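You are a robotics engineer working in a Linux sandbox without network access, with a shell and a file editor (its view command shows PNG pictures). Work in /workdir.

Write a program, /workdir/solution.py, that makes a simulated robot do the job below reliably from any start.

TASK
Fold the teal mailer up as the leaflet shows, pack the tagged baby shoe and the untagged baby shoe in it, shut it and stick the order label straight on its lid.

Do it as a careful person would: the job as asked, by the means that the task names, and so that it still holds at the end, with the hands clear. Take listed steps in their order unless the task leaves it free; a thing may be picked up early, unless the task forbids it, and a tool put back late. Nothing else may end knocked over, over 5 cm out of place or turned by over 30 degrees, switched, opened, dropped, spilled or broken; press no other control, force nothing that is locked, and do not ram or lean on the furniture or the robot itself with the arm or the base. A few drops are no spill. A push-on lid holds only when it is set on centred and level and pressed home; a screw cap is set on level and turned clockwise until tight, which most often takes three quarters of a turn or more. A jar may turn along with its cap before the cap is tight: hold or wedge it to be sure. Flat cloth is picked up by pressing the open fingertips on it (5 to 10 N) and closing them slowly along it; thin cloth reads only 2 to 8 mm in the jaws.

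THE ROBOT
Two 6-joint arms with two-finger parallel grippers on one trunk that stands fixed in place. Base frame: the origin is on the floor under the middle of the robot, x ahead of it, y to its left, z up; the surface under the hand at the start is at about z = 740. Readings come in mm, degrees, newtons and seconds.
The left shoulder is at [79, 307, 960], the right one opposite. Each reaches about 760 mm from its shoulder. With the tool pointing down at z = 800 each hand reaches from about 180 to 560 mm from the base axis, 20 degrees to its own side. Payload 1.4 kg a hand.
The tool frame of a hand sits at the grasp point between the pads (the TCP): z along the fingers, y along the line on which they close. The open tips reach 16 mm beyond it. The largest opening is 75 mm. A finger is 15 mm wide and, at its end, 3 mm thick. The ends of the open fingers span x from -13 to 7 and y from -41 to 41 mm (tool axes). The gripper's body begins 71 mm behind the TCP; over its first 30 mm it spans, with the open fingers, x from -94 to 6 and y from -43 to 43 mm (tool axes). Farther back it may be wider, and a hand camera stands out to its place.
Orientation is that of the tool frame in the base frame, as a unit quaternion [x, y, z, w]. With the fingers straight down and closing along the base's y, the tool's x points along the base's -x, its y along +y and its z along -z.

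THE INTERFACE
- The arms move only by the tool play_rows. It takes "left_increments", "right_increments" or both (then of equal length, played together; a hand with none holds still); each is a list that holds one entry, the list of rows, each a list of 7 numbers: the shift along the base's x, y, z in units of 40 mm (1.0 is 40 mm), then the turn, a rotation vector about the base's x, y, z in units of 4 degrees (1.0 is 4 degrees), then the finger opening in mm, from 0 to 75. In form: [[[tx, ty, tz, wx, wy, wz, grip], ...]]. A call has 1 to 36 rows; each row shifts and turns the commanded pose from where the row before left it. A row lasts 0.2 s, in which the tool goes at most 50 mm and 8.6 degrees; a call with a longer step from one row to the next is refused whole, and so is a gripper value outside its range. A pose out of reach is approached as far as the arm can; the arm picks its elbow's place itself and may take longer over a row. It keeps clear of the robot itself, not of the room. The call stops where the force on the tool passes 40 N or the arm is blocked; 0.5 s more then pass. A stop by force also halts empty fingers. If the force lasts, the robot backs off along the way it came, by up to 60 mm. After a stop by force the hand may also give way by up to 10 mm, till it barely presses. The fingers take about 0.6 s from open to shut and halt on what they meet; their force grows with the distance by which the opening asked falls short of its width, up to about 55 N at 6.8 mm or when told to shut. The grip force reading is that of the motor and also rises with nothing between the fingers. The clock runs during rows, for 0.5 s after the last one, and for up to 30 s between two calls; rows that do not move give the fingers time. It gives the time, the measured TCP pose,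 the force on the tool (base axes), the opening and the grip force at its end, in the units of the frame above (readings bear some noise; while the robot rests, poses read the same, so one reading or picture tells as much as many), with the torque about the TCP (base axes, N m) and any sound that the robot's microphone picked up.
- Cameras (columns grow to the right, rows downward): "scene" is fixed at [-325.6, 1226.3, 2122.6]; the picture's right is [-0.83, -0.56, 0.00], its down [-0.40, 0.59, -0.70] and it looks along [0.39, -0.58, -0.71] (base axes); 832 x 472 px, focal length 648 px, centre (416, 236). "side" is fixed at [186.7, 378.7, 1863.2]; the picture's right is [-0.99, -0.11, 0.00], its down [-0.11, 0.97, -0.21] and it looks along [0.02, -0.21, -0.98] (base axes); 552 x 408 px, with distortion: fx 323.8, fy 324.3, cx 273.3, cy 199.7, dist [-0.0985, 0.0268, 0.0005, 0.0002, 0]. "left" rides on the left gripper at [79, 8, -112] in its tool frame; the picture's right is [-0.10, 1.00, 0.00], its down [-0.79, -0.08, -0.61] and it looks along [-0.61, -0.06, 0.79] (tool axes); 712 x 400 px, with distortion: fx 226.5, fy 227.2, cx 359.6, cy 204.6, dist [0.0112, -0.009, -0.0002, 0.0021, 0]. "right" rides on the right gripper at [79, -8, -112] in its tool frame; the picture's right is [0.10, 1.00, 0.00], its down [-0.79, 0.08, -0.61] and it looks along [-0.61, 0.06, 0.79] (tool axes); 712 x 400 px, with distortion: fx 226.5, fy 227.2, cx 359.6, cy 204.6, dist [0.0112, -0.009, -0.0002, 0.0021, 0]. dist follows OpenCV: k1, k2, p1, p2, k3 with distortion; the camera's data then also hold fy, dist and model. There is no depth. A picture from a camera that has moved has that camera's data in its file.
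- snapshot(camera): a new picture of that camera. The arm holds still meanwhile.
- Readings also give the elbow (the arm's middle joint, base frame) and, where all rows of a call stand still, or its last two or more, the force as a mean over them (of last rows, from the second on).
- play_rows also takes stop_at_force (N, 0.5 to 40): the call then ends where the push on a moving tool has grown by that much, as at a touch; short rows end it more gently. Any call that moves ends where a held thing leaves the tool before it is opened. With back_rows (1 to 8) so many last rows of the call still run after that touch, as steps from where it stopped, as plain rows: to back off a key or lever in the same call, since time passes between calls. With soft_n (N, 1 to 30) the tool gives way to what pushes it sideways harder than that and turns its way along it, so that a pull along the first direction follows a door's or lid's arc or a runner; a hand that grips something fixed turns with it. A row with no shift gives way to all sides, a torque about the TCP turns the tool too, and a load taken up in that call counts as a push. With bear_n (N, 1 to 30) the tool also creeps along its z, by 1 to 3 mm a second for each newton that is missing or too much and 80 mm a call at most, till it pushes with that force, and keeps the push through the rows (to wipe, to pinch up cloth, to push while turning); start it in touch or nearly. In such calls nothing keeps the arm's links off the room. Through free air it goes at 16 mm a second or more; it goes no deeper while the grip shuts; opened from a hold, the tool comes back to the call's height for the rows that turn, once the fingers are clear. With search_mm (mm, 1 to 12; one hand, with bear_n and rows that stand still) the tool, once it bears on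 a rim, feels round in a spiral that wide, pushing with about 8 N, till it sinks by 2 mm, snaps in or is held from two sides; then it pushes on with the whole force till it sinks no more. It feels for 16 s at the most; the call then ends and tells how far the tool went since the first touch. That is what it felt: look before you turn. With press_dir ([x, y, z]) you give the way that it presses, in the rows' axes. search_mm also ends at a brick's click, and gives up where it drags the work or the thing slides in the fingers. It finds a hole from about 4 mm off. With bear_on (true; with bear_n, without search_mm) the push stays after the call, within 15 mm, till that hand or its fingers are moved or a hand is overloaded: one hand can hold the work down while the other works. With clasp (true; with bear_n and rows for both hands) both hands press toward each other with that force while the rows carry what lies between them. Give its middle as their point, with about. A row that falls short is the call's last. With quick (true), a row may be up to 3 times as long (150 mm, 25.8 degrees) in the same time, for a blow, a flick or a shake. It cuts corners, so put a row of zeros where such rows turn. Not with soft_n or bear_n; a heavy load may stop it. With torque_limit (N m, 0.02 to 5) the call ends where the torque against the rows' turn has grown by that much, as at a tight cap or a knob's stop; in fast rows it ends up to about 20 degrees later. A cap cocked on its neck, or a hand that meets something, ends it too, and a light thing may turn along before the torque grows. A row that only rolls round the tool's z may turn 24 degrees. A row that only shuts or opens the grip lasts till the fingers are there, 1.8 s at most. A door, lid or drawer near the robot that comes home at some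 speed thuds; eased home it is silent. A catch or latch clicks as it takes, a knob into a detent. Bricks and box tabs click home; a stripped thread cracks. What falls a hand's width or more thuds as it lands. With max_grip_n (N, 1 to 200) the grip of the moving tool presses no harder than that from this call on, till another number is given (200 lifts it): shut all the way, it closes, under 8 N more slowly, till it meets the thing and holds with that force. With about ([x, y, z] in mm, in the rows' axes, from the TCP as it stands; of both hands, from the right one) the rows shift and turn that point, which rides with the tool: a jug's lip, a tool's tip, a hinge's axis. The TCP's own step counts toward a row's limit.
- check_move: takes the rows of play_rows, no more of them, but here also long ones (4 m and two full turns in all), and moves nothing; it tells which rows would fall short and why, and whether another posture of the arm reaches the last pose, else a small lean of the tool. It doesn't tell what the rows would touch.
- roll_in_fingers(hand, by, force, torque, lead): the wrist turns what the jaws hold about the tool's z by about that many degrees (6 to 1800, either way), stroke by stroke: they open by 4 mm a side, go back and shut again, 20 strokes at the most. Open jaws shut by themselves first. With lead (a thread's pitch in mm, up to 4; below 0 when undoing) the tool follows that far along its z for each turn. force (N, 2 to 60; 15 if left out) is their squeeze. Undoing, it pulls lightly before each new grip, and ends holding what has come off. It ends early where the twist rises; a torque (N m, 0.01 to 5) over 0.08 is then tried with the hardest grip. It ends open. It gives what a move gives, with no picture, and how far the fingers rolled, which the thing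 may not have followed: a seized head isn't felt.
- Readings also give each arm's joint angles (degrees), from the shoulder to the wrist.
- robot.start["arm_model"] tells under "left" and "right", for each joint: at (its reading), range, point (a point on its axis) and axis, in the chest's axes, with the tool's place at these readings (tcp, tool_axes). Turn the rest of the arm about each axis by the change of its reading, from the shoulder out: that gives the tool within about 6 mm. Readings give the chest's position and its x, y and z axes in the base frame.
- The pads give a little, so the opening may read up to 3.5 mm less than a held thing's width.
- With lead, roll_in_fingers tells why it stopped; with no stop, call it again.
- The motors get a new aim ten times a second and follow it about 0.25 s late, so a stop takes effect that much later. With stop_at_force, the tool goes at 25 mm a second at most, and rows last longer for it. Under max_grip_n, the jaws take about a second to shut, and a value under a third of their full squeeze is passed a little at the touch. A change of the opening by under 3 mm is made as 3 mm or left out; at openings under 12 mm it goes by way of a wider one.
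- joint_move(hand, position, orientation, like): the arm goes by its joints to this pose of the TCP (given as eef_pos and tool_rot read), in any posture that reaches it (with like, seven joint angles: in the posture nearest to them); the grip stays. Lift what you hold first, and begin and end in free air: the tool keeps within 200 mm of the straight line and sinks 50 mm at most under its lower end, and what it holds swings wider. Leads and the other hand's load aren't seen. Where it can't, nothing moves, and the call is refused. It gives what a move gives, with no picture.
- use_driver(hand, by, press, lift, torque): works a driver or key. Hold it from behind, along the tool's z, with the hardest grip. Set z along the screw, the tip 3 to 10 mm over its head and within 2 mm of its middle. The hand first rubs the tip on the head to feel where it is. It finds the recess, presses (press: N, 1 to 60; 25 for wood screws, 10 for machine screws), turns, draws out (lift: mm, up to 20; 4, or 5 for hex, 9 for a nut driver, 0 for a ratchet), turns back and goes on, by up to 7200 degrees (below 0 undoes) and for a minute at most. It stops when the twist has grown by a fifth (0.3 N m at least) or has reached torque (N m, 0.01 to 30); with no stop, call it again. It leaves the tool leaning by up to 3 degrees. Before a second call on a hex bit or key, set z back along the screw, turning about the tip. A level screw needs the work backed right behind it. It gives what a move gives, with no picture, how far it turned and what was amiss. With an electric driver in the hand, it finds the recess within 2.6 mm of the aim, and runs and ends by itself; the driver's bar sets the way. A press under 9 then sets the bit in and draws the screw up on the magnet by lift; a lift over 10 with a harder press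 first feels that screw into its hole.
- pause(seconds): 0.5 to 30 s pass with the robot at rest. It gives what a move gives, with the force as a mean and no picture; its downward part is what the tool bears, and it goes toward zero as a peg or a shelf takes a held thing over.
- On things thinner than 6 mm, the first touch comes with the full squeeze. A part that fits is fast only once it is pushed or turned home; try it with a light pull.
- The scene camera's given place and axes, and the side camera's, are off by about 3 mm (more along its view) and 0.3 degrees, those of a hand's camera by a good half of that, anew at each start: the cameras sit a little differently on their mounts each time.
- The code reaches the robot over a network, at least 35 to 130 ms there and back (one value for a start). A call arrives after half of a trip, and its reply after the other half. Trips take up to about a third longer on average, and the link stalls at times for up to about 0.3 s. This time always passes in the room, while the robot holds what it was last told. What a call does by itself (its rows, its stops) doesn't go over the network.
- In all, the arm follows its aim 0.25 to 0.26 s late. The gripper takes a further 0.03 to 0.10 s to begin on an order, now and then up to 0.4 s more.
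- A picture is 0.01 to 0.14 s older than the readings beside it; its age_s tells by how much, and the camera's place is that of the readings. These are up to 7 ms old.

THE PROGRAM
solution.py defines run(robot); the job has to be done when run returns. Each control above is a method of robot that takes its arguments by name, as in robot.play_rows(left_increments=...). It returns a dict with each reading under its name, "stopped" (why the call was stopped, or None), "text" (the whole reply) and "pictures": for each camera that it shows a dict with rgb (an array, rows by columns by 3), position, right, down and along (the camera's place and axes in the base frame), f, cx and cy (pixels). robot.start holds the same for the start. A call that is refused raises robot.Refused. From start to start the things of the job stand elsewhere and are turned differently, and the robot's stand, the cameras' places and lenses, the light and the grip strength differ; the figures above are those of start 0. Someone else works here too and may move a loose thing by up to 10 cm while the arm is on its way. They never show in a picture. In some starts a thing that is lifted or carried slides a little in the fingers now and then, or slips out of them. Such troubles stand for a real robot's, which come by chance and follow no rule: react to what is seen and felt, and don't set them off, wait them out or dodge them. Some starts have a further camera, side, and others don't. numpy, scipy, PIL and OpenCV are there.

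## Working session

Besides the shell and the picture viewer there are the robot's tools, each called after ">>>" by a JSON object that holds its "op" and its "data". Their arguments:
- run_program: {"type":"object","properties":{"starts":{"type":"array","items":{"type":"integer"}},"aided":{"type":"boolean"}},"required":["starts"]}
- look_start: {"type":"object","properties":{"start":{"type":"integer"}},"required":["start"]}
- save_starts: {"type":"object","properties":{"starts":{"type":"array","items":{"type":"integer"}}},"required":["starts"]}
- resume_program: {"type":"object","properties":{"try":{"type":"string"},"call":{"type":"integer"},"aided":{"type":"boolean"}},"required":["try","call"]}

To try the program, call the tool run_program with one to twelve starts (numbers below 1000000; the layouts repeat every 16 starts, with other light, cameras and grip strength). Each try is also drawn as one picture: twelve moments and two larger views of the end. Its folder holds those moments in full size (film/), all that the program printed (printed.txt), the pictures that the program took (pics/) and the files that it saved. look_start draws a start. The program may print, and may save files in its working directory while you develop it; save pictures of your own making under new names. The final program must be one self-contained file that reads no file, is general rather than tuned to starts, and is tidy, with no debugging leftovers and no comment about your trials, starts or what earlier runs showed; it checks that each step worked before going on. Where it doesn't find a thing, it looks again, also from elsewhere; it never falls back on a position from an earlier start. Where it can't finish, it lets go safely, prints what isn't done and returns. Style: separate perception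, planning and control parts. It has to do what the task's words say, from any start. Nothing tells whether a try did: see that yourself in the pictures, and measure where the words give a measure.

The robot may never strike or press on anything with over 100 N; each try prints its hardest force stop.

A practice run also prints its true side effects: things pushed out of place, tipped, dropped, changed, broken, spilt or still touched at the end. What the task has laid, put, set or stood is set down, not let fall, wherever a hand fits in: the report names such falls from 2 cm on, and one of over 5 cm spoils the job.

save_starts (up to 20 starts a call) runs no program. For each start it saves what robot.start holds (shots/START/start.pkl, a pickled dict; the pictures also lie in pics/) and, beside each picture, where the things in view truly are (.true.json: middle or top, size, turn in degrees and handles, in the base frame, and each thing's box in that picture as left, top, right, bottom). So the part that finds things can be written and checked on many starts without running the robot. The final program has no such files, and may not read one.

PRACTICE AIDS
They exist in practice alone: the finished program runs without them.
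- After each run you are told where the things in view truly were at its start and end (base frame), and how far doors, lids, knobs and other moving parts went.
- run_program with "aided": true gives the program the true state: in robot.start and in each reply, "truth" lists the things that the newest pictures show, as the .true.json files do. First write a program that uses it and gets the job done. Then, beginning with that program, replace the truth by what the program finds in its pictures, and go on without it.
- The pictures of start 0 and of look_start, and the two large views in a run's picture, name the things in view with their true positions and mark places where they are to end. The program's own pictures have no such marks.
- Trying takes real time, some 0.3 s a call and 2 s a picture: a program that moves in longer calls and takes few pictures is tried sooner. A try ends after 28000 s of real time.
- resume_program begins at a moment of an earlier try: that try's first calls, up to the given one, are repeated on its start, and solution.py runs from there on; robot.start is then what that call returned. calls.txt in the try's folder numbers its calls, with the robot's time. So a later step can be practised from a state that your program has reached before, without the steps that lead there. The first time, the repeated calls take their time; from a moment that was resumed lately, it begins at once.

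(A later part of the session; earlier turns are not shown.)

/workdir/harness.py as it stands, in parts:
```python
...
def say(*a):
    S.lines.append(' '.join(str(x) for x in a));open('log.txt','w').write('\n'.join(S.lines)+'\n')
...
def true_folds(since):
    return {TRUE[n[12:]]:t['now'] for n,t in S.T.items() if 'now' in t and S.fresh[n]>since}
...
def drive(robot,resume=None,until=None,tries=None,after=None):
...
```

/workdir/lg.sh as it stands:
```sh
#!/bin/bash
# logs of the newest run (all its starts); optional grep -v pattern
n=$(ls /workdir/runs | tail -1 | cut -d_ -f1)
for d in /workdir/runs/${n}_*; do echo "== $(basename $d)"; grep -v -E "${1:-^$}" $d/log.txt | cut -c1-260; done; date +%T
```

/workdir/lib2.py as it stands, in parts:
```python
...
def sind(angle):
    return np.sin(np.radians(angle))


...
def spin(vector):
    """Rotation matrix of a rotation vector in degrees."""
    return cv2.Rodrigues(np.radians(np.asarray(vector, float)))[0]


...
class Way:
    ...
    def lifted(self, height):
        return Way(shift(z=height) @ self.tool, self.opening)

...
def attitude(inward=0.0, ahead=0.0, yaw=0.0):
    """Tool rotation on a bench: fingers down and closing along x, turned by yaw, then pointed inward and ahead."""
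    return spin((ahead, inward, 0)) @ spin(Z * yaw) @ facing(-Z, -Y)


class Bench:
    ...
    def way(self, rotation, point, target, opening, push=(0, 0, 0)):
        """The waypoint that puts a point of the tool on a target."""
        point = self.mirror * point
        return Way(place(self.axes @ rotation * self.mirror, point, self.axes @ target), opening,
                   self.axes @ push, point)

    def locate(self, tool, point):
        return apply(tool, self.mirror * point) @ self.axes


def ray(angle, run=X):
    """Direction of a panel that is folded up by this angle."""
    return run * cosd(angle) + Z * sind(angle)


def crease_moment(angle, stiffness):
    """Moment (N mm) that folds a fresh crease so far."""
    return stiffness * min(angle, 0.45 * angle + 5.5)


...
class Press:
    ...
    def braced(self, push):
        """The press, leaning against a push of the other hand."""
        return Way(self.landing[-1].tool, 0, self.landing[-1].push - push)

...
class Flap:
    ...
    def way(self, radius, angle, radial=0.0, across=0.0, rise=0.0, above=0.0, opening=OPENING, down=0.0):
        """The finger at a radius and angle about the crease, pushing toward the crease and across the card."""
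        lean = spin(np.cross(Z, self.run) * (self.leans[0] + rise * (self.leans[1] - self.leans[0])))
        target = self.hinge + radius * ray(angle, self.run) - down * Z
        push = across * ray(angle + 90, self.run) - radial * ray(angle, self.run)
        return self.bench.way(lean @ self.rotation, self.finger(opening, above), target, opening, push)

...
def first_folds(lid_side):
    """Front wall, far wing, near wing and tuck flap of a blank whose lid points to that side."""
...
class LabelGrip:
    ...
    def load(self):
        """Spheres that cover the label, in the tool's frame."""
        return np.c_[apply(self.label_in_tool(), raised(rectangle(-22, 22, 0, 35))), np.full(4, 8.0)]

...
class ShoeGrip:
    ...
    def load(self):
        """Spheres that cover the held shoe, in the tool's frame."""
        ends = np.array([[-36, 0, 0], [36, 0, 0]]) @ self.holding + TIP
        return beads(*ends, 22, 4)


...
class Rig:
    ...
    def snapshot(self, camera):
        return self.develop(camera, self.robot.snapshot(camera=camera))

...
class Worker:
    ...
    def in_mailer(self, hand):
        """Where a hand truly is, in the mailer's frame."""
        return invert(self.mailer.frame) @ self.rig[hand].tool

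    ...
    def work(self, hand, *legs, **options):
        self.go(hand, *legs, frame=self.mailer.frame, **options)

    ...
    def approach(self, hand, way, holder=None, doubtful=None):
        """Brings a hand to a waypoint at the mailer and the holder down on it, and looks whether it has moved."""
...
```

```bash
cd /workdir && grep -n "def " dev.py | head -80; grep -n "_edge" -A32 dev.py | head -120; ./lg.sh
```

```text
4:def facing(z,x):
10:    def __init__(s,robot,n=0): s._r=robot;s.n=n
11:    def __getattr__(s,k):
14:        def f(**kw):
18:def resume(robot,run,name):
24:    def ck(s,name):
26:    def __init__(s,robot,cal='/workdir/tmp/cal3.pkl'):
31:    def say(s,*a):
33:    def take(s,reply):
38:    def at(s,R,tp,p): return s.B@place(R,np.asarray(tp,float),p)
39:    def way(s,R,tp,p,push=(0,0,0),w=None): return Way(s.at(R,tp,p),w,s.B[:3,:3]@np.array(push,float),tp)
40:    def rep(s,h,tp,tag=''):
43:    def look(s,*cams,tag=''):
53:    def resync(s):
57:    def done(s): s.ck('last');pickle.dump(s.pics,open('pics.pkl','wb'));pickle.dump(s.raw,open('raw.pkl','wb'))
62:def folds(**kw): return {LONG[k]:v for k,v in kw.items()}
64:def att(inward=0,ahead=0,yaw=0):
67:def mway(B,hand,R,tp,p,push=(0,0,0),w=None):
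70:def panel_gaps(m,S):
78:def audit(tag,ways,m=None,near=6):
87:def _W(s): return s.B@turn(Z,90*round(wrap(-90-heading(s.B))/90))
89:def _w(s,h,R,tp,p,push=(0,0,0),w=None): return mway(s.W,h,R,np.array(tp,float),np.array(p,float),np.array(push,float),w)
90:def _now(s,h,tp): sg=-SIDE[h];return (apply(invert(s.W)@s[h].tool,np.array(tp)*(1,sg,1))*(sg,1,1)).round(1)
91:def _press(s,h,R,xy,f=18,z=CARD,tp=(0,0,16),w=0):
96:def take(s,reply):
104:def _lift(s,h,R0_,tp,hinge,run,L,k,top,down=5,v=25,var=VAR,mid=30):
112:        def way(a):
123:def mf(a,k): return k*min(a,.45*a+5.5)*1000
124:def arc(s,h,Rf,tp,x,sy,r,angles,inward=0,extra=1.):
127:def _off(s,h,up=60): s.go(h,Way(s[h].goal),Way(shift(0,0,up)@s[h].goal),speed=120)
130:def _slide(r,target,f=8):
134:    def W(h,t,up=0,k=0,drag=0):
142:def pol(r,a,x0=62,y=0): return np.array([x0+r*cosd(a),y,r*sind(a)])
143:def tang(a): return np.array([-sind(a),0,cosd(a)])
144:def _see(s,h,use=False):
150:def _flap(r,h,Rf,hinge,run,L,k,last,F=5,tx=4,press=0):
162:def link(a,b,c,d=36):
165:def link_force(a,b,c,rest=91):
170:def wlink(a,b,s=92,d=33):
173:def earpose(sy,lean,e,r,h,tilt):
179:def _ear(r,h,sy,lean0,last=150):
181:    def W(e,w=0,up=0,l=lean,dy=0):
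188:def U(t): return np.array([cosd(t),0,sind(t)])
189:def roll(o,t,r): return np.array([85.9,0,.85])+58*U(o)+4.7*U(o+t)+r*U(o+2*t)
190:def _side(r,h,y=-20,stop=9):
197:    def P(o,t,tl,w,q=42,f=None): return r.w(h,att(tl),[0,w/2+1.5,16],roll(o,t,q)+Yv,mf(t,.002)/q*tang(o+2*t) if f is None else f,w=w)
205:def _quick(s,h,R0_,tp,hinge,run,L,k,top,F=4.5,th=-4,follow=.6,down=4.5,v=70):
210:    def way(a):
216:def _rollin(r,h,y=-20,o0=41,looks=True):
218:    def L(p,tl,w,f=(0,0,0)): return r.w(h,att(tl),[0,w/2+3,16],np.array(p)+Yv,f,w=w)
219:    def O(z,tl,w,f,x=86.8): return r.w(h,att(tl),[0,-max(w,6)/2,16],[x,y,z],f,w=w)
230:def _preset(r,h,y=-20):
237:def _seat(r,h,y=-20):
238:    def O(z,w,f,x=86.8): return r.w(h,att(0),[0,-max(w,6)/2,16],[x,y,z],f,w=w)
241:def _edge(s,h,R,hinge,run,L,k,top,F=4.5,w=40,down=5,v=50,stops=()):
256:def _preset(r,h,y=-8):
259:    def C(p,w,tl=10,f=(0,0,0)): return r.w(h,att(tl),[0,-w/2,0],np.array(p)+Yv,f,w=w)
262:    def P(o,t,w=0,k=1): return r.w(h,att(90-o-2*t),[0,0,0],roll(o,t,57)+Yv,k*mf(o,.002)/58*tang(o),w=w)
267:def _rollin(r,h,y=-20):
269:    def L(p,tl,w,f=(0,0,0)): return r.w(h,att(tl),[0,w/2+3,16],np.array(p)+Yv,f,w=w)
270:    def O(z,tl,w,f,x=86.8): return r.w(h,att(tl),[0,-max(w,6)/2,16],[x,y,z],f,w=w)
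277:def _walls(r,h,g):
279:    def FW(z,w,f=0): return r.w(h,att(30,0,90),tp,[45,-62,z],[0,0,-f],w=w)
282:    def E(lean,a,f=0,up=0,dx=0,fy=0,c=-39):
289:def _walls(r,h,g):
291:    def FW(z,w,f=0): return r.w(h,att(30,0,90),tp,[45,-62,z],[0,0,-f],w=w)
294:    def E(lean,a,f=0,up=0,dx=0,fy=0,c=-39,fx=0):
302:def _rollin(r,h,y=-20):
304:    def L(p,tl,w,f=(0,0,0)): return r.w(h,att(tl),[0,w/2+3,16],np.array(p)+Yv,f,w=w)
305:    def O(z,tl,w,f,x=86.8): return r.w(h,att(tl,np.interp(tl,[0,20],[12,0])),[0,-max(w,6)/2,16],[x,y,z],f,w=w)
316:def _shoe(r,name,yb,h='left'):
329:def lidpt(al,s,d,x): return np.array([x,62-s*cosd(al)-d*sind(al),59+s*sind(al)-d*cosd(al)])
330:def _shut(r,h,g,al0=154):
332:    def FW(z,w,f=0,x=48,y=-62): return r.w(g,att(55,0,90),tp,[x,y,z],[0,f/4,-f],w=w)
335:    def P(al,d=0,x=62,lean=None,k=1):
348:def _trav(r,h,way,top=210,speed=260):
350:    def lifted(T):
360:def _shoe(r,name,yb,h='left'):
379:def _shut(r,h,g,al0=154,yaw=-72):
381:    def FW(z,w,f=0,x=48,y=-62,fy=None): return r.w(g,att(55,0,90),tp,[x,y,z],[0,f/4 if fy is None else fy,-f],w=w)
241:def _edge(s,h,R,hinge,run,L,k,top,F=4.5,w=40,down=5,v=50,stops=()):
242-    """open-jaw edge lift; R leans so that the trailing finger is the lower"""
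243-    hinge=np.array([*hinge,0.]);run=np.array([*run,0.]);e=hinge+L*run;tp=np.array([0,np.sign(R[:,1]@run)*w/2,16])
244-    u=lambda a:run*cosd(a)+Z*sind(a);t=lambda a:Z*cosd(a)-run*sind(a)
245-    s.go(h,s.w(h,R,tp,e+9*run+20*Z,w=w),speed=150);s.go(h,s.w(h,R,tp,e+7*run+4*Z),speed=60)
246-    s.go(h,s.w(h,R,tp,e+7*run,-Z),s.w(h,R,tp,e+7*run,-2.5*Z),s.w(h,R,tp,e+7*run,-down*Z),speed=30);out=[s.now(h,tp)]
247-    s.go(h,s.w(h,R,tp,e,-(F+down*.6)*run-down*Z),s.w(h,R,tp,e,-F*run-Z),speed=20);out.append(s.now(h,tp));r0=np.clip((out[1]-hinge)@run,L-6,L+6)
248-    way=lambda a:s.w(h,R,tp,hinge+r0*u(a),mf(a,k)/L*t(a)-np.interp(a,[40,80],[F,.8*F])*u(a));a0=0
249-    for a1 in (*stops,top):
250-        s.go(h,*[way(a) for a in np.linspace(a0,a1,int((a1-a0)/8)+2)],speed=v);p=s.now(h,tp)-hinge;a0=a1
251-        s.say('edge',*out,f'r0 {r0:.1f} r {np.hypot(p@run,p[2]):.1f} a {np.degrees(np.arctan2(p[2],p@run)):.1f}');s.look(h)
252-    ok=np.hypot(p@run,p[2])>r0-5
253-    s.go(h,s.w(h,R,tp,hinge+(r0+2)*u(top)),s.w(h,R,tp,hinge+(r0+12)*u(top-10)),s.w(h,R,tp,hinge+(r0+14)*u(top-10)+25*run),speed=100)
254-    return ok
255:Dev.edge=_edge
256-def _preset(r,h,y=-8):
257-    Yv=y*Y
258-    ok=r.edge(h,att(10),[146.2,y],[1,0],59.3,.0012,72)
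259-    def C(p,w,tl=10,f=(0,0,0)): return r.w(h,att(tl),[0,-w/2,0],np.array(p)+Yv,f,w=w)
260-    r.go(h,C([213,0,45],45),C([211,0,24],45),speed=100);r.look(h)
261-    r.go(h,*[C(roll(o,t,57),w,tl,f*tang(o+2*t)) for o,t,w,tl,f in((0,12,45,10,0),(5,20,45,10,.4),(14,27,32,6,.6),(25,31,16,3,.6))],speed=50);r.look(h)
262-    def P(o,t,w=0,k=1): return r.w(h,att(90-o-2*t),[0,0,0],roll(o,t,57)+Yv,k*mf(o,.002)/58*tang(o),w=w)
263-    r.go(h,P(25,31),P(25,31),P(25,31));r.say('w',r[h].width);r.look(h)
264-    r.go(h,P(40,24),P(55,17),P(70,11),P(86,5),speed=60);r.look(h,'scene')
265-    r.go(h,P(65,8,k=.5),P(42,12,k=0),P(42,12,30,0),P(42,12,30,0),speed=80);r.go(h,shift(0,0,40)@r[h].goal,speed=120);r.look(h)
266-Dev.preset=_preset
267-def _rollin(r,h,y=-20):
268-    Yv=y*Y
269-    def L(p,tl,w,f=(0,0,0)): return r.w(h,att(tl),[0,w/2+3,16],np.array(p)+Yv,f,w=w)
270-    def O(z,tl,w,f,x=86.8): return r.w(h,att(tl),[0,-max(w,6)/2,16],[x,y,z],f,w=w)
271-    r.go(h,L([190,0,125],30,0),L([185,0,66],35,0),speed=150)
272-    r.go(h,*[L(roll(o,t,39),tl,w,f*tang(o+2*t)) for o,t,tl,w,f in((33,12,38,5,0),(45,17,44,20,.3),(58,19,50,38,.5),(70,20,55,48,.7),(80,21,55,48,1),(90,21,55,48,1.2))],speed=50);r.say(r.now(h,[0,27,16]),roll(90,21,39));r.look(h)
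273-    r.go(h,O(50,38,48,[-1.2,0,-1]),O(49,18,44,[-1.2,0,-2]),O(43,4,39,[-1.2,0,-2.5]),O(31,0,29,[-1.2,0,-2.5]),O(24,0,14,[-1,0,-2]),speed=40);r.say(r.now(h,[0,-7,16]));r.look(h)
274-    C=O(24,0,0,[-1,0,0]);r.go(h,C,C,C,speed=30,max_grip_n=12);r.say('w',r[h].width,r[h].reading[h+'_finger_force'],r.now(h,[0,0,16]));r.look(h)
275-    r.go(h,O(20,0,0,[-1,0,-6]),O(18,0,0,[-1,0,-16]),speed=30);r.say(r[h].width,r.now(h,[0,0,16]));r.look(h,'scene')
276-Dev.rollin=_rollin
277-def _walls(r,h,g):
278-    tp=[0,0,16]
279-    def FW(z,w,f=0): return r.w(h,att(30,0,90),tp,[45,-62,z],[0,0,-f],w=w)
280-    r.go(h,FW(90,45),FW(28,45),speed=120);r.go(h,FW(28,0),FW(28,0),FW(28,0));r.say('w',r[h].width)
281-    r.B=shift(18,0,0)@r.B;r.go(h,FW(28,0),FW(28,0,7),speed=40);r.look(h,'scene');r.resync()
282-    def E(lean,a,f=0,up=0,dx=0,fy=0,c=-39):
283-        p=earpose(1,lean,79,23,55.2,0)[1];way=r.w(g,att(18,a,90),[0,-39,16],p+[dx,0,up],[0,fy,-f],w=75);way.point=np.array([0,c*-SIDE[g],16.]);return way
284-    r.go(g,E(28,-2,up=70),E(28,-2,up=15),speed=120);r.settle(g,within=1.5);r.look(g);r.ck('over')
285-    r.go(g,E(28,-2,up=3),E(28,-2,1),E(27,-2,2.5,fy=-.5),E(24,-2,3.5,fy=-1),speed=30)
286-    r.go(g,E(12,-2,4,fy=-.8),E(0,0,5,fy=-.3),E(-1,0,9,c=0,dx=-4),speed=40);r.say(r.now(g,[0,-39,16]));r.look(g)
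287-    r.go(h,FW(28,0),FW(28,20),FW(28,20),FW(110,20),speed=120);r.look(g,'scene')
== 078_start3
STEP 0 call 0 t=0 cpu=0 find the mailer
STEP 1 call 0 t=0 cpu=0 calibrate the arms
  calib views 12 misfit 0.59 (426,-51,-87) true (431,-43,-87) [array([-0.5, -0.5,  4.5]), array([ 1.9,  1.2, -4.9])]
STEP 2 call 34 t=52 cpu=3 survey the table
  room: front 284.0 leaflet 774.0 label (544,-432,-42) shoes (428,252,84) (608,196,126) | true (428,250,87) (607,196,-59) (534,-435,-55) (568,-413,-55)
STEP 3 call 47 t=71 cpu=4 choose a place for the blank
  stances (380,0,0)=0 left None
STEP 4 call 47 t=71 cpu=5 lay the blank ready
  look 72 lr (427,-50,-88) mv 1/0 err(-0,1,-0) tilt 0  [n280 ov0.94]  0.6s
  look 76 lr (444,-13,-59) mv 43/15 err(-0,1,-0) tilt 0  [n336 ov0.97]  1.1s
  look 80 lr (444,-14,-59) mv 1/0 err(1,1,-0) tilt 0  [n300 ov0.96]  0.6s
  look 84 lr (420,-1,-31) mv 10/2 err(0,0,-0) tilt 0  [n321 ov0.96]  0.7s
  look 88 lr (420,-2,-31) mv 1/0 err(1,-0,-1) tilt 0  [n249 ov0.96]  0.6s
  look 92 lr (384,10,-2) mv 11/2 err(-0,1,-1) tilt 0  [n241 ov0.96]  0.8s
STEP 5 call 93 t=170 cpu=12 calibrate the arms again
  calib views 14 misfit 0.62 (387,10,-2) true (388,16,-1) [array([-0.9, -0.5,  4.5]), array([ 1.6,  1.2, -4.9])]
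STEP 6 call 133 t=240 cpu=16 fold the front wall
  look 136 rl (387,11,-2) mv 1/0 err(-0,1,0) tilt 0 F=1/0 [n103 ov0.98]  0.8s
  look 139 r (386,11,-2) mv 1/0 err(-1,1,-0) tilt 0  [n73 ov0.98]  0.3s
  look 146 r (386,9,-2) mv 1/0 err(-1,-0,-0) tilt 0 F=0/-0 [n71 ov0.99]  0.4s
  look 153 r (387,10,-2) mv 1/0 err(-1,0,-0) tilt 0 F=2/-0 [n70 ov0.98]  0.3s
  look 160 r (385,9,-2) mv 2/0 err(-3,-1,-0) tilt 0 F=-0/-0 [n68 ov0.98]  0.3s
>> Trouble trying to fold the front wall: the edge slips off the finger.
GAVE UP
END call 164 t=297 cpu=18
== 078_start4
STEP 0 call 0 t=0 cpu=0 find the mailer
STEP 1 call 0 t=0 cpu=0 calibrate the arms
  calib views 12 misfit 1.04 (324,-55,8) true (338,-56,8) [array([4.3, 0.3, 1.9]), array([ 2.3, -0.1,  1.8])]
STEP 2 call 34 t=54 cpu=3 survey the table
  room: front 136.0 leaflet 614.0 label (284,-412,-63) shoes (324,384,42) (456,388,174) | true (460,390,174) (327,384,-139) (281,-412,-64) (317,-394,-64)
STEP 3 call 47 t=73 cpu=4 choose a place for the blank
  stances (365,0,0)=0 left None
STEP 4 call 47 t=73 cpu=5 lay the blank ready
  look 50 lr (323,-54,8) mv 1/0 err(-1,1,0) tilt 0  [n260 ov0.95]  0.6s
  look 53 lr (377,2,0) mv 12/0 err(0,2,0) tilt 0  [n229 ov0.94]  0.8s
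STEP 5 call 54 t=89 cpu=7 calibrate the arms again
  calib views 14 misfit 1.06 (375,2,0) true (390,0,0) [array([4.5, 0.3, 1.9]), array([ 2.6, -0.1,  1.7])]
STEP 6 call 94 t=155 cpu=11 fold the front wall
  look 97 rl (375,3,0) mv 1/0 err(0,1,-0) tilt 0 F=2/-0 [n166 ov0.98]  0.8s
  look 100 r (375,3,0) mv 0/0 err(0,1,-0) tilt 0  [n115 ov0.98]  0.3s
  look 107 r (375,2,0) mv 1/0 err(0,0,-0) tilt 0 F=1/1 [n111 ov0.98]  0.4s
  look 114 r (375,3,0) mv 1/0 err(0,1,-0) tilt 0 F=21/21 [n121 ov0.98]  0.3s
  look 116 r (375,2,0) mv 1/0 err(0,0,-0) tilt 0 F=72/72 [n69 ov0.97]  0.7s
STEP 7 call 116 t=197 cpu=13 fold the first lid wing
  look 120 lr (376,2,0) mv 1/0 err(1,-1,0) tilt 0 Rw=-0/0 [n196 ov0.98]  0.9s
  look 123 l (376,2,0) mv 1/0 err(1,-1,0) tilt 0  [n154 ov0.94]  0.3s
  look 130 l (377,3,0) mv 1/0 err(2,-0,0) tilt 0 Rw=-1/0 [n150 ov0.94]  0.3s
  look 137 l (376,0,0) mv 3/0 err(1,-3,-0) tilt 0 Rw=2/2 [n147 ov0.94]  0.4s
  look 144 l (376,1,0) mv 1/0 err(1,-2,0) tilt 0 Rw=33/33 [n145 ov0.94]  0.3s
  look 146 l (375,2,1) mv 1/0 err(0,-1,0) tilt 0 Rw=91/91 [n191 ov0.83]  0.4s
STEP 8 call 146 t=256 cpu=17 fold the second lid wing
  look 148 l (375,2,0) mv 0/0 err(1,-1,0) tilt 0 Lw=-0/0 [n149 ov0.92]  0.4s
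  look 155 l (376,2,0) mv 1/0 err(1,-1,-0) tilt 0 Lw=1/1 [n135 ov0.91]  0.3s
  look 162 l (376,3,0) mv 1/0 err(1,-0,0) tilt 0 Lw=-1/0 [n147 ov0.91]  0.4s
  look 169 l (376,3,0) mv 0/0 err(1,-1,-0) tilt 0 Lw=0/0 [n147 ov0.91]  0.3s
>> Trouble trying to fold the second lid wing: the edge slips off the finger.
GAVE UP
END call 173 t=307 cpu=19
== 078_start5
STEP 0 call 0 t=0 cpu=0 find the mailer
STEP 1 call 0 t=0 cpu=0 calibrate the arms
  calib views 12 misfit 0.48 (451,157,-136) true (458,158,-136) [array([ 3.2, -0.3, -0.2]), array([2.1, 0.3, 1.2])]
STEP 2 call 34 t=54 cpu=3 survey the table
  room: front 284.0 leaflet 778.0 label (548,-224,-84) shoes (400,432,36) (592,396,156) | true (596,390,159) (397,425,43) (551,-224,-81) (591,-218,-81)
STEP 3 call 47 t=72 cpu=4 choose a place for the blank
  stances (445,125,160)=11 right None
STEP 4 call 47 t=72 cpu=5 lay the blank ready
  look 50 lr (451,156,-136) mv 1/0 err(1,1,0) tilt 0  [n223 ov0.95]  0.6s
  look 54 lr (380,123,-163) mv 18/5 err(-1,1,-1) tilt 0  [n287 ov0.97]  0.9s
  look 58 lr (379,123,-163) mv 1/0 err(-0,1,-1) tilt 0  [n235 ov0.96]  0.6s
  look 62 lr (420,121,159) mv 8/1 err(-1,1,-1) tilt 0  [n209 ov0.96]  0.7s
  look 66 lr (420,123,159) mv 2/0 err(-1,-0,-0) tilt 0  [n213 ov0.98]  0.6s
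  look 69 lr (447,126,159) mv 3/1 err(0,1,-1) tilt 0  [n237 ov0.98]  0.7s
STEP 5 call 70 t=121 cpu=11 calibrate the arms again
  calib views 14 misfit 1.55 (446,127,159) true (455,128,159) [array([ 2.8, -0.4, -0.3]), array([2.4, 0.3, 1.4])]
STEP 6 call 110 t=187 cpu=15 fold the front wall
  look 113 lr (445,127,159) mv 1/0 err(1,0,-0) tilt 0 F=-1/0 [n144 ov0.98]  0.8s
  look 116 l (445,127,159) mv 1/0 err(1,0,-0) tilt 0  [n63 ov0.98]  0.3s
  look 123 l (445,127,159) mv 0/0 err(1,1,-0) tilt 0 F=1/1 [n77 ov0.99]  0.4s
  look 130 l (445,128,159) mv 1/0 err(1,-0,-0) tilt 0 F=28/28 [n87 ov0.98]  0.4s
  look 132 l (444,128,159) mv 1/0 err(2,0,-0) tilt 0 F=73/73 [n53 ov0.98]  0.4s
STEP 7 call 132 t=230 cpu=17 fold the first lid wing
  look 136 rl (448,127,159) mv 4/0 err(-2,-1,-0) tilt 0 Lw=-0/0 [n126 ov0.95]  0.9s
  look 139 r (448,127,159) mv 1/0 err(-2,-0,-0) tilt 0  [n101 ov0.87]  0.3s
  look 146 r (448,128,159) mv 1/0 err(-1,-1,-0) tilt 0 Lw=1/1 [n98 ov0.87]  0.4s
  look 153 r (447,128,159) mv 1/0 err(-1,-1,-0) tilt 0 Lw=2/2 [n101 ov0.87]  0.3s
  look 160 r (447,127,159) mv 1/0 err(-1,-0,-0) tilt 0 Lw=29/28 [n102 ov0.86]  0.3s
  look 162 r (448,126,158) mv 2/0 err(-3,0,-0) tilt 0 Lw=93/91 [n125 ov0.81]  0.4s
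STEP 8 call 162 t=288 cpu=20 fold the second lid wing
  look 164 r (447,128,158) mv 2/0 err(-1,-1,-0) tilt 0 Rw=0/0 [n138 ov0.92]  0.4s
  look 171 r (449,128,158) mv 1/0 err(-2,-2,-0) tilt 0 Rw=32/31 [n133 ov0.92]  0.3s
  look 173 r (448,128,158) mv 1/0 err(-2,-1,-0) tilt 0 Rw=88/90 [n179 ov0.85]  0.4s
STEP 9 call 173 t=309 cpu=21 fold the tuck flap
  look 175 r (448,128,158) mv 0/0 err(-2,-1,-0) tilt 0 T=0/0 [n153 ov0.95]  0.4s
  look 182 r (447,128,158) mv 1/0 err(-1,-1,-0) tilt 0 T=-1/0 [n157 ov0.95]  0.5s
  look 189 r (447,129,159) mv 0/0 err(-1,-1,-0) tilt 0 T=1/0 [n146 ov0.95]  0.5s
  look 196 r (447,129,159) mv 1/0 err(-0,-1,-0) tilt 0 T=0/1 [n144 ov0.95]  0.4s
>> Trouble trying to fold the tuck flap: the edge slips off the finger.
GAVE UP
END call 200 t=359 cpu=24
== 078_start9
STEP 0 call 0 t=0 cpu=0 find the mailer
STEP 1 call 0 t=0 cpu=0 calibrate the arms
  calib views 12 misfit 0.76 (251,149,-111) true (259,150,-111) [array([ 3.3, -0.7, -0.6]), array([ 0.3,  0.9, -2. ])]
STEP 2 call 34 t=54 cpu=3 survey the table
  room: front 140.0 leaflet 630.0 label (272,-272,-51) shoes (468,496,6) (364,392,174) | true (361,390,-10) (465,495,13) (271,-272,-53) (303,-247,-53)
STEP 3 call 47 t=74 cpu=4 choose a place for the blank
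  stances (380,0,0)=0 left None
STEP 4 call 47 t=74 cpu=5 lay the blank ready
  look 50 lr (251,149,-111) mv 1/0 err(1,-0,-0) tilt 0  [n252 ov0.97]  0.5s
  look 54 lr (295,102,-74) mv 3/0 err(0,1,0) tilt 0  [n216 ov0.93]  0.5s
  look 58 lr (295,103,-73) mv 1/1 err(0,1,1) tilt 0  [n245 ov0.97]  0.5s
  look 62 lr (344,58,-37) mv 10/0 err(1,-0,-0) tilt 0  [n312 ov0.97]  0.7s
  look 66 lr (344,59,-37) mv 1/0 err(1,0,-0) tilt 0  [n211 ov0.93]  0.6s
  look 70 lr (372,5,-2) mv 10/2 err(1,-0,0) tilt 0  [n219 ov0.94]  0.9s
STEP 5 call 71 t=123 cpu=11 calibrate the arms again
  calib views 14 misfit 1.68 (371,6,-2) true (379,7,-2) [array([ 4.1, -0.6, -0.5]), array([ 0.9,  1. , -1.9])]
STEP 6 call 111 t=195 cpu=15 fold the front wall
  look 114 rl (370,6,-2) mv 0/0 err(-0,0,-0) tilt 0 F=1/0 [n153 ov0.98]  0.8s
  look 117 r (370,6,-2) mv 0/0 err(-0,0,-0) tilt 0  [n98 ov0.97]  0.3s
  look 124 r (370,6,-2) mv 0/0 err(-0,0,0) tilt 0 F=1/0 [n104 ov0.97]  0.4s
  look 131 r (370,7,-2) mv 1/0 err(-1,1,-0) tilt 0 F=2/0 [n102 ov0.96]  0.4s
  look 138 r (370,6,-2) mv 1/0 err(-0,1,0) tilt 0 F=1/0 [n103 ov0.96]  0.4s
>> Trouble trying to fold the front wall: the edge slips off the finger.
GAVE UP
END call 142 t=253 cpu=18
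20:16:42
```

```bash
cd /workdir && python3 -c "
import pickle,sys
sys.path.insert(0,'.')
import harness
P=pickle.load(open('runs/078_start4/pics.pkl','rb'))
for t in P[-1]['truth']: print(t)
"; sed -n 1,60p runs/078_start3/calls.txt | tail -5; sed -n 135,165p runs/078_start3/calls.txt | cut -c1-200; ls runs/078_start3; cat off.py
```

```text
{'name': 'teal mailer', 'centre': [390.0, 1.0, 741.0], 'size': [171.0, 124.0, 2.0], 'yaw': 0.0, 'tilt': 0, 'foot_top_z': [740.0, 742.0]}
{'name': 'tagged baby shoe', 'centre': [474.0, 389.0, 761.0], 'size': [111.0, 41.0, 41.0], 'yaw': 174.0, 'tilt': 0, 'foot_top_z': [740.0, 781.0]}
{'name': 'teal mailer inside', 'top': [390.0, 5.0, 742.0], 'size': [132.0, 98.0], 'yaw': 0.0}
{'name': 'untagged baby shoe', 'centre': [341.0, 383.0, 761.0], 'size': [111.0, 41.0, 41.0], 'yaw': -139.0, 'tilt': 0, 'foot_top_z': [740.0, 781.0]}
{'name': 'order label', 'centre': [294.0, -413.0, 815.0], 'size': [60.0, 85.0, 0.0], 'yaw': -64.0, 'tilt': 0, 'foot_top_z': [814.0, 816.0]}
{'name': 'teal mailer lid', 'centre': [390.0, 182.0, 741.0], 'moves': 'turns', 'axis': [1.0, 0.0, 0.0], 'pivot': [390.0, 121.0, 741.0], 'now': 0.0, 'shut_open': [90.0, 0.0]}
{'name': 'teal mailer back wall', 'centre': [390.0, 92.0, 741.0], 'moves': 'turns', 'axis': [1.0, 0.0, 0.0], 'pivot': [390.0, 63.0, 741.0], 'now': -0.0, 'shut_open': [90.0, 0.0]}
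{'name': 'teal mailer left lid wing', 'centre': [291.0, 184.0, 741.0], 'handles': [[271.0, 198.0, 741.0]], 'moves': 'turns', 'axis': [0.0, 1.0, 0.0], 'pivot': [313.0, 181.0, 741.0], 'now': 0.1, 'shut_open': [90.0, 0.0]}
{'name': 'teal mailer right lid wing', 'centre': [468.0, 184.0, 763.0], 'handles': [[467.0, 198.0, 783.0]], 'moves': 'turns', 'axis': [0.0, -1.0, 0.0], 'pivot': [468.0, 181.0, 741.0], 'now': 90.6, 'shut_open': [90.0, 0.0]}
{'name': 'teal mailer left back ear', 'centre': [279.0, 90.0, 741.0], 'handles': [[257.0, 86.0, 741.0]], 'moves': 'turns', 'axis': [0.0, 1.0, 0.0], 'pivot': [307.0, 92.0, 741.0], 'now': 0.1, 'shut_open': [90.0, 0.0]}
{'name': 'teal mailer tuck flap', 'centre': [390.0, 269.0, 741.0], 'handles': [[390.0, 287.0, 741.0]], 'moves': 'turns', 'axis': [1.0, 0.0, 0.0], 'pivot': [390.0, 243.0, 741.0], 'now': 0.2, 'shut_open': [90.0, 0.0]}
{'name': 'teal mailer right back ear', 'centre': [501.0, 90.0, 741.0], 'handles': [[524.0, 86.0, 741.0]], 'moves': 'turns', 'axis': [0.0, -1.0, 0.0], 'pivot': [474.0, 92.0, 741.0], 'now': 0.1, 'shut_open': [90.0, 0.0]}
{'name': 'teal mailer left outer wall', 'centre': [275.0, 1.0, 741.0], 'moves': 'turns', 'axis': [0.0, 1.0, 0.0], 'pivot': [304.0, 1.0, 741.0], 'now': -0.0, 'shut_open': [90.0, 0.0]}
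{'name': 'teal mailer right outer wall', 'centre': [505.0, 1.0, 741.0], 'moves': 'turns', 'axis': [0.0, -1.0, 0.0], 'pivot': [476.0, 1.0, 741.0], 'now': 0.0, 'shut_open': [90.0, 0.0]}
{'name': 'teal mailer left wall top', 'centre': [244.0, 1.0, 741.0], 'moves': 'turns', 'axis': [0.0, 1.0, 0.0], 'pivot': [246.0, 1.0, 741.0], 'now': -0.0, 'shut_open': [90.0, 0.0]}
{'name': 'teal mailer right wall top', 'centre': [537.0, 1.0, 741.0], 'moves': 'turns', 'axis': [0.0, -1.0, 0.0], 'pivot': [534.0, 1.0, 741.0], 'now': -0.0, 'shut_open': [90.0, 0.0]}
56 92.1 s play_rows
57 93.5 s play_rows
58 97.9 s play_rows
59 98.0 s snapshot
60 100.0 s play_rows
135 249.6 s play_rows
136 249.7 s snapshot
137 249.8 s snapshot
138 254.2 s play_rows
139 254.2 s snapshot
140 255.5 s play_rows
141 259.1 s play_rows
142 261.5 s play_rows
143 263.3 s play_rows
144 264.3 s play_rows
145 265.1 s play_rows
146 265.1 s snapshot
147 266.5 s play_rows
148 270.1 s play_rows
149 272.5 s play_rows
150 274.3 s play_rows
151 275.3 s play_rows
152 276.1 s play_rows
153 276.1 s snapshot
154 277.4 s play_rows
155 281.1 s play_rows
156 283.4 s play_rows
157 285.2 s play_rows
158 286.2 s play_rows
159 287.0 s play_rows
160 287.1 s snapshot
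161 288.6 s play_rows
162 291.6 s play_rows
163 293.0 s play_rows
164 296.8 s play_rows
calls.txt
ck_0.pkl
ck_1.pkl
ck_2.pkl
ck_3.pkl
ck_4.pkl
ck_5.pkl
ck_6.pkl
film
film.png
log.txt
pics
pics.pkl
printed.txt
solution.py
"""offline access to the pictures of a harness run"""
import sys,glob,pickle,json,copy
sys.path.insert(0,'/workdir')
from lib2 import *
from util import save
np.set_printoptions(suppress=True,precision=1,linewidth=200)
def folder(run): return glob.glob(f'/workdir/runs/{run}*')[0]
def metas(run):
    d=folder(run);M=pickle.load(open(d+'/pics.pkl','rb'));files=sorted(f for f in glob.glob(d+'/pics/*.png'))
    files.sort(key=lambda f:int(f.split('/')[-1].split('_')[0]));files=files[len(files)-len(M):]
    for m,f in zip(M,files):
        assert f.endswith(m['camera']+'.png'),(f,m['n']);m['file']=f
    return M
def pic(m,models=None):
    p=Picture(m['camera'],dict(m['data'],rgb=cv2.imread(m['file'])[:,:,::-1].copy()),m['arms']);p.register(models or m['models']);p.gain=m['gain'];return p
def fmt(F): return 'None' if F is None else f'({F[0,3]:.0f},{F[1,3]:.0f},{heading(F):.0f})'
def true(m,name='teal mailer'):
    return next((shift(*t['centre'][:2],740)@turn(Z,t['yaw']) for t in m['truth'] or [] if t['name']==name),None)
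def draw(p,mailer=None,polys=(),hid=False):
    im=p.rgb.copy()
    if hid: im[p.hidden]=im[p.hidden]//2+np.array([90,0,0],np.uint8)
    for poly in ([] if mailer is None else mailer.polygons())+list(polys):
        pts=np.vstack([np.linspace(a,b,8) for a,b in zip(poly,np.roll(poly,-1,0))]);ok=(pts-p.pose[:3,3])@p.pose[:3,2]>15
        px=p.project(pts)
        for a,b,o in zip(px,np.roll(px,-1,0),ok&np.roll(ok,-1)):
            if o and np.abs([a,b]).max()<3000: cv2.line(im,tuple((a*8).astype(int)),tuple((b*8).astype(int)),(255,255,0),1,cv2.LINE_AA,3)
    return im
def sheet(ims,cols=2,path='/workdir/tmp/o.png',flip=False,scale=1):
    h,w=max(i.shape[0] for i in ims),max(i.shape[1] for i in ims)
    ims=[np.pad(i[::-1,::-1] if flip else i,((0,h-i.shape[0]),(0,w-i.shape[1]),(0,0))) for i in ims];ims+=[ims[0]*0]*(-len(ims)%cols)
    im=np.vstack([np.hstack(ims[i:i+cols]) for i in range(0,len(ims),cols)])
    save(path,cv2.resize(im,None,fx=scale,fy=scale,interpolation=cv2.INTER_AREA) if scale!=1 else im)
```

```bash
cd /workdir && sed -n 100,160p dev.py
```

```text
        if s.warn>12: raise Failed('too many warnings')
    return out
Dev.take=take
VAR=[(-2,3.4,.8),(-4,2.8,.8),(-2,4,.8),(-6,3.4,.7)]
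def _lift(s,h,R0_,tp,hinge,run,L,k,top,down=5,v=25,var=VAR,mid=30):
    """hinge: point on the crease abreast of the finger; run: flat direction; k: N m per degree"""
    hinge=np.array([*hinge,0.]);run=np.array([*run,0.]);e=hinge+L*run;ax=np.cross(run,Z);mid=mid*58/L
    for th,F,follow in var:
        R=spin(-th*ax)@R0_
        s.go(h,s.w(h,R,tp,e+9*run+22*Z,w=0),speed=150);s.go(h,s.w(h,R,tp,e+7*run+4*Z),speed=60)
        s.go(h,s.w(h,R,tp,e+7*run+1.5*Z),s.w(h,R,tp,e+7*run,-Z),s.w(h,R,tp,e+7*run,-2.5*Z),s.w(h,R,tp,e+7*run,-down*Z),speed=30);out=[s.now(h,tp)]
        s.go(h,s.w(h,R,tp,e,-(F+down*.6)*run-down*Z),speed=20);out.append(s.now(h,tp));r0=np.clip((out[1]-hinge)@run+.7,L-4,L+4)
        def way(a):
            u=run*cosd(a)+Z*sind(a);t=Z*cosd(a)-run*sind(a)
            return s.w(h,spin(ax*follow*min(a,30))@R,tp,hinge+r0*u,k*min(a,.45*a+5.5)*1000/L*t-np.interp(a,[20,60,90],[F,2.2,.8])*u)
        s.go(h,way(0),*[way(a) for a in np.linspace(0,mid,4)[1:]],speed=v);p=s.now(h,tp)-hinge;r=np.hypot(p@run,p[2]);ok=r>r0-5
        s.say('lift',th,F,follow,*out,f'r {r:.1f} a {np.degrees(np.arctan2(p[2],p@run)):.1f}',ok)
        if ok:
            if top>mid: s.go(h,*[way(a) for a in np.linspace(mid,top,int((top-mid)*L/57.3/9)+2)[1:]],speed=40)
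            return spin(ax*follow*min(top,30))@R
        s.go(h,s.w(h,R,tp,s.now(h,tp)+5*Z),s.w(h,R,tp,e+12*run+30*Z),speed=100)
    raise Failed('no lift')
Dev.lift=_lift
def mf(a,k): return k*min(a,.45*a+5.5)*1000
def arc(s,h,Rf,tp,x,sy,r,angles,inward=0,extra=1.):
    return [s.w(h,Rf(a) if callable(Rf) else Rf,tp,[x,sy*(62+r*cosd(a)),r*sind(a)],extra*mf(a,.003)/r*np.array([0,-sy*sind(a),cosd(a)])-inward*X) for a in angles]
Dev.arc=arc
def _off(s,h,up=60): s.go(h,Way(s[h].goal),Way(shift(0,0,up)@s[h].goal),speed=120)
Dev.off=_off

def _slide(r,target,f=8):
    tp=np.array([0,0,16.]);B=r.B;mid=blend(B,target,.5);d=mid[:3,:3].T@Y
    P={h:np.array([0,20,CARD])+SIDE[h]*110*d for h in HANDS}
    R={h:spin(X*-SIDE[h]*20)@spin(Y*-10)@spin(Z*-SIDE[h]*20)@DOWN for h in HANDS}
    def W(h,t,up=0,k=0,drag=0):
        F=blend(B,target,t);v=unit(apply(blend(B,target,t+.01),P[h])-apply(F,P[h]))
        return Way(place(R[h],tp,apply(F,P[h])+up*Z),0,-k*Z+drag*k*v)
    r.move({h:[W(h,0,40)] for h in HANDS},speed=200)
    r.move({h:[W(h,0,4),*[W(h,0,0,k) for k in(1,3,f)]] for h in HANDS},speed=50)
    r.move({h:[W(h,t,0,f,.5) for t in np.linspace(0,1,9)]+[W(h,1,0,f),W(h,1),W(h,1,15),W(h,1,80)] for h in HANDS},speed=80)
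    r.B=target;r.look('scene');r.resync()
Dev.slide=_slide
def pol(r,a,x0=62,y=0): return np.array([x0+r*cosd(a),y,r*sind(a)])
def tang(a): return np.array([-sind(a),0,cosd(a)])
def _see(s,h,use=False):
    s.look(h);p=s.pics[-1][2];f=fit_blank(p,invert(s.B)@p.pose)
    if f is None: s.say('see: none');return
    F=p.pose@invert(f[0]);D=invert(s.B)@F;tip=apply(invert(s.B)@s[h].tool,[0,0,16.]);tv=apply(invert(F)@s[h].tool,[0,0,16.])
    s.say('see',h,'tip model',tip,'vision',tv,'rot',spin_vector(D[:3,:3]),len(f[1]))
Dev.see=_see
def _flap(r,h,Rf,hinge,run,L,k,last,F=5,tx=4,press=0):
    """two-stage fold with a near-vertical finger; Rf(a) attitude"""
    hinge=np.array([*hinge,0.]);run=np.array([*run,0.]);R=Rf(0);s=np.sign(R[:,1]@-run);tp=np.array([tx,3*s,16])
    u=lambda a:run*cosd(a)+Z*sind(a);t=lambda a:Z*cosd(a)-run*sind(a)
    R1=r.lift(h,R,tp,hinge[:2],run[:2],L,k,36,mid=26,var=[(-4,F,.6)]*3,down=4.5)
    r.go(h,r.w(h,R,tp,hinge+L*u(36)+15*run+5*Z),r.w(h,R,tp,hinge+(L+10)*run+8*Z),r.w(h,R,tp,hinge+(L+8)*run+3*Z),speed=80);r.look(h)
    c=tp+[0,2*s,-7];q=.72*L
    r.go(h,*[r.w(h,Rf(a),c,hinge+L*u(a),mf(a,k)/L*t(a)-F*u(a)) for a,F in((10,0),(10,4),(25,4),(40,3),(55,2),(70,1),(85,0))],speed=40);r.say(r.now(h,tp));r.look(h)
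    A=np.linspace(100,last,4)
    r.go(h,*[r.w(h,Rf(a),tp,hinge+q*u(a),mf(a,k)/q*t(a)) for a in A],r.w(h,Rf(last),tp,hinge+q*u(last),(mf(last,k)/q+press)*t(last)),speed=50);r.say(r.now(h,tp));r.look(h)
    r.go(h,*[r.w(h,Rf(a),tp,hinge+q*u(a)) for q,a in((q,last-10),(q+4,120),(L+15,95))],speed=100);r.look(h,'scene')
```

```bash
cd /workdir && cat > tmp/e1.py <<'EOF'
from harness import *
def truth(job,hand,name):
    job.rig.robot.snapshot(camera=hand)
    return true_folds(job.rig.robot.n-1).get(name,np.nan)
def probe(job,flap,tag,R,tp,w,F,down=5,angles=(0,2,4,6.5,6.5),speed=50):
    h=flap.hand;b=flap.bench;L=flap.length;run=flap.run;hinge=flap.hinge;tp=np.array(tp,float)
    W=lambda r,a,rad=0,ac=0:b.way(R,tp,hinge+r*ray(a,run),w,ac*ray(a+90,run)-rad*ray(a,run))
    now=lambda:(lambda o:np.array([o@run,o[2]]))(b.locate(job.in_mailer(h),tp)-hinge)
    job.work(h,(120,W(L+7,0).lifted(20)),(60,W(L+7,0).lifted(4)),(30,*[W(L+7,0,0,-f) for f in(1,2.5,down)]))
    p0=now();out=[f'land {p0[0]-L:.1f},{p0[1]:.2f}']
    job.work(h,(20,W(L,0,F+.6*down,-down)));p1=now();out.append(f'catch {p1[0]-L:.1f},{p1[1]-p0[1]:.2f}')
    r=np.clip(p1[0],L-6,L+6)
    for a in angles:
        job.work(h,(speed,W(r,a,F,crease_moment(a,flap.stiffness)/L if a else -1)));p=now();t=truth(job,h,flap.name)
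        out.append(f'| {np.hypot(*p)-L:.1f} z{p[1]-p1[1]:.1f} e{L*sind(t):.1f}')
    say(tag,*out)
    job.work(h,(60,W(r+3,angles[-1]),W(r+12,angles[-1]).lifted(10)))
def after(job):
    flap=first_folds(job.lid_side)[0]
    job.approach(flap.hand,flap.hover,flap.holder)
    job.work(flap.holder.hand,(60,flap.holder.braced(3*flap.inward)))
    s=np.sign(attitude()[:,1]@X)
    for tag,R,tp,w,F in (('open10 F6',attitude(10),(0,s*20,16),40,6),('open10 F10',attitude(10),(0,s*20,16),40,10),
            ('open5 F6',attitude(5),(0,s*30,16),60,6),('open20 F6',attitude(20),(0,s*20,16),40,6),
            ('closed-4 F6',attitude(-4),(0,-s*3,16),0,6),('closed+6 F6',attitude(6),(0,-s*3,16),0,6),
            ('straight0',attitude(0,0,90),(6,0,16),0,6),('straight-8',attitude(-8,0,90),(6,0,16),0,6)):
        if 'straight' in tag: say('x axis',R[:,0])
        if 'straight' in tag and R[0,0]>0: R=R@spin(Z*180)
        try: probe(job,flap,tag,R,tp,w,F)
        except Failed as e: say(tag,e)
EOF
cat > solution.py <<'EOF'
import sys
sys.path[:0]=['/workdir','/workdir/tmp']
import harness,e1
def run(robot): harness.drive(robot,resume=('078_start3',6),until=6,after=e1.after)
EOF
python3 -c "
from lib2 import *
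print(attitude(0,0,90),attitude(),attitude(10))"
```

```text
[[ 1.000000e+00 -6.123234e-17  0.000000e+00]
 [-6.123234e-17 -1.000000e+00  0.000000e+00]
 [ 0.000000e+00  0.000000e+00 -1.000000e+00]] [[ 0. -1.  0.]
 [-1.  0.  0.]
 [ 0.  0. -1.]] [[ 0.         -0.98480775 -0.17364818]
 [-1.          0.          0.        ]
 [ 0.          0.17364818 -0.98480775]]
```

```bash
cd /workdir && python3 - <<'EOF'
s=open('tmp/e1.py').read()
s=s.replace("attitude(0,0,90),(6","attitude(0,0,-90),(6").replace("attitude(-8,0,90),(6","attitude(-8,0,-90),(6")
s=s.replace("""        if 'straight' in tag: say('x axis',R[:,0])
        if 'straight' in tag and R[0,0]>0: R=R@spin(Z*180)
""","")
open('tmp/e1.py','w').write(s)
EOF
```

```text
(no output)
```

>>> {"op": "resume_program", "data": {"try": "078_start3", "call": 133, "aided": true}}

```text
start 3: the program ran to its end; ended at 342 s after 111 calls; force stops 0; side effects: mailer is still touched; picture: runs/079_start3/film.png
truly, at the start (base frame, mm): teal mailer middle [431.0, -43.0, 741.0], turned -87.0 degrees; tagged baby shoe middle [430.0, 258.0, 761.0], turned 87.0 degrees; teal mailer inside top [435.0, -43.0, 742.0], turned -87.0 degrees; untagged baby shoe middle [610.0, 205.0, 761.0], turned -59.0 degrees; order label middle [542.0, -427.0, 815.0], turned -55.0 degrees; teal mailer right front ear middle [347.0, -159.0, 741.0], turned to -0.0 degrees (shut 90.0, open 0.0); teal mailer left front ear middle [335.0, 63.0, 741.0], turned to -0.0 degrees (shut 90.0, open 0.0); teal mailer right wall top middle [439.0, -189.0, 741.0], turned to 0.0 degrees (shut 90.0, open 0.0); teal mailer right outer wall middle [437.0, -158.0, 741.0], turned to 0.0 degrees (shut 90.0, open 0.0); teal mailer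 right inner wall middle [440.0, -220.0, 741.0], turned to 0.0 degrees (shut 90.0, open 0.0); teal mailer left wall top middle [423.0, 103.0, 741.0], turned to 0.0 degrees (shut 90.0, open 0.0); teal mailer left inner wall middle [421.0, 134.0, 741.0], turned to 0.0 degrees (shut 90.0, open 0.0); teal mailer left outer wall middle [425.0, 72.0, 741.0], turned to 0.0 degrees (shut 90.0, open 0.0); teal mailer front wall middle [340.0, -48.0, 741.0], turned to 0.0 degrees (shut 90.0, open 0.0); teal mailer right back ear middle [526.0, -149.0, 741.0], turned to 0.0 degrees (shut 90.0, open 0.0); teal mailer left back ear middle [514.0, 73.0, 741.0], turned to 0.0 degrees (shut 90.0, open 0.0)
truly, at the end (base frame, mm): teal mailer middle [388.0, 16.0, 741.0], turned -1.0 degrees; teal mailer inside top [388.0, 20.0, 742.0], turned -1.0 degrees; untagged baby shoe middle [531.0, 417.0, 761.0], turned 54.0 degrees; order label middle [542.0, -427.0, 815.0], turned -55.0 degrees; teal mailer back wall middle [390.0, 107.0, 741.0], turned to 0.0 degrees (shut 90.0, open 0.0); teal mailer front wall middle [386.0, -74.0, 741.0], turned to 0.6 degrees (shut 90.0, open 0.0); teal mailer left back ear middle [279.0, 108.0, 741.0], turned to 0.3 degrees (shut 90.0, open 0.0); teal mailer left outer wall middle [273.0, 19.0, 741.0], turned to 0.1 degrees (shut 90.0, open 0.0); teal mailer left front ear middle [275.0, -71.0, 741.0], turned to 0.2 degrees (shut 90.0, open 0.0); teal mailer left wall top middle [242.0, 20.0, 741.0], turned to 0.0 degrees (shut 90.0, open 0.0); teal mailer lid middle [392.0, 197.0, 741.0], turned to -0.0 degrees (shut 90.0, open 0.0); teal mailer left inner wall middle [211.0, 20.0, 741.0], turned to 0.0 degrees (shut 90.0, open 0.0); teal mailer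 right front ear middle [497.0, -76.0, 741.0], turned to -0.0 degrees (shut 90.0, open 0.0); teal mailer right back ear middle [501.0, 103.0, 741.0], turned to 0.2 degrees (shut 90.0, open 0.0); teal mailer left lid wing middle [293.0, 202.0, 741.0], turned to 0.2 degrees (shut 90.0, open 0.0); teal mailer right outer wall middle [503.0, 14.0, 741.0], turned to 0.0 degrees (shut 90.0, open 0.0)
truly, parts that move: teal mailer right front ear turns from 90 (shut) to 0 (open) degrees: -0 at the start, -0 to -0 on the way, -0 at the end; teal mailer left front ear turns from 90 (shut) to 0 (open) degrees: -0 at the start, -0 to 0.2 on the way, 0.2 at the end; teal mailer right wall top turns from 90 (shut) to 0 (open) degrees: 0 at the start, 0 to 0 on the way, 0 at the end; teal mailer right outer wall turns from 90 (shut) to 0 (open) degrees: 0 at the start, 0 to 0.1 on the way, 0 at the end; teal mailer right inner wall turns from 90 (shut) to 0 (open) degrees: 0 at the start, 0 to 0 on the way, 0 at the end; teal mailer left wall top turns from 90 (shut) to 0 (open) degrees: 0 at the start, 0 to 0 on the way, 0 at the end; teal mailer left inner wall turns from 90 (shut) to 0 (open) degrees: 0 at the start, 0 to 0 on the way, 0 at the end; teal mailer left outer wall turns from 90 (shut) to 0 (open) degrees: 0 at the start, -0.6 to 0.1 on the way, 0.1 at the end
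```

```bash
cd /workdir && ./lg.sh
```

```text
== 079_start3
  look 136 rl (387,11,-2) mv 1/0 err(-1,1,-0) tilt 0  [n125 ov0.98]  0.5s
  look 139 r (387,11,-2) mv 0/0 err(-1,1,-0) tilt 0  [n75 ov0.98]  0.2s
open10 F6 land 10.6,0.26 catch -2.4,0.87 | -1.6 z0.1 e-0.0 | -1.4 z0.8 e0.3 | -1.6 z1.4 e0.3 | -24.2 z11.5 e0.1 | -26.4 z11.5 e0.1
open10 F10 land 9.0,0.29 catch -3.9,0.97 | -3.1 z0.2 e-0.0 | -3.1 z1.3 e0.4 | -3.1 z1.8 e0.5 | -39.1 z14.6 e0.5 | -38.1 z18.5 e0.5
open5 F6 land 9.3,-0.13 catch -2.9,0.83 | -1.8 z0.0 e0.6 | -1.5 z0.3 e0.6 | -1.8 z1.1 e1.0 | -1.7 z3.4 e3.1 | -1.7 z3.3 e3.2
open20 F6 land 8.1,0.82 catch -2.2,1.01 | -1.8 z0.3 e0.5 | -1.3 z0.4 e0.4 | -1.3 z1.5 e0.4 | -21.3 z13.0 e-0.0 | -22.3 z13.1 e-0.0
closed-4 F6 land 8.6,-0.20 catch -3.0,0.53 | -2.2 z0.4 e0.1 | -2.1 z0.5 e0.1 | -2.2 z2.2 e1.3 | -2.2 z5.3 e4.7 | -2.2 z5.3 e4.7
closed+6 F6 land 8.1,0.17 catch -3.4,0.78 | -2.7 z0.3 e0.2 | -2.6 z0.8 e0.4 | -2.5 z1.8 e1.3 | -2.5 z3.5 e3.0 | -2.4 z3.6 e3.1
straight0 land 10.1,-0.23 catch -1.9,1.18 | -1.3 z0.2 e0.5 | -1.3 z0.1 e0.6 | -1.4 z1.9 e2.2 | -1.2 z4.3 e4.5 | -1.2 z4.4 e4.6
straight-8 land 9.4,0.00 catch -2.1,0.50 | -1.3 z0.2 e0.7 | -1.3 z0.4 e0.7 | -1.2 z1.5 e1.8 | -1.4 z4.3 e4.3 | -1.3 z4.5 e4.7
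END call 244 t=342 cpu=2
20:30:04
```

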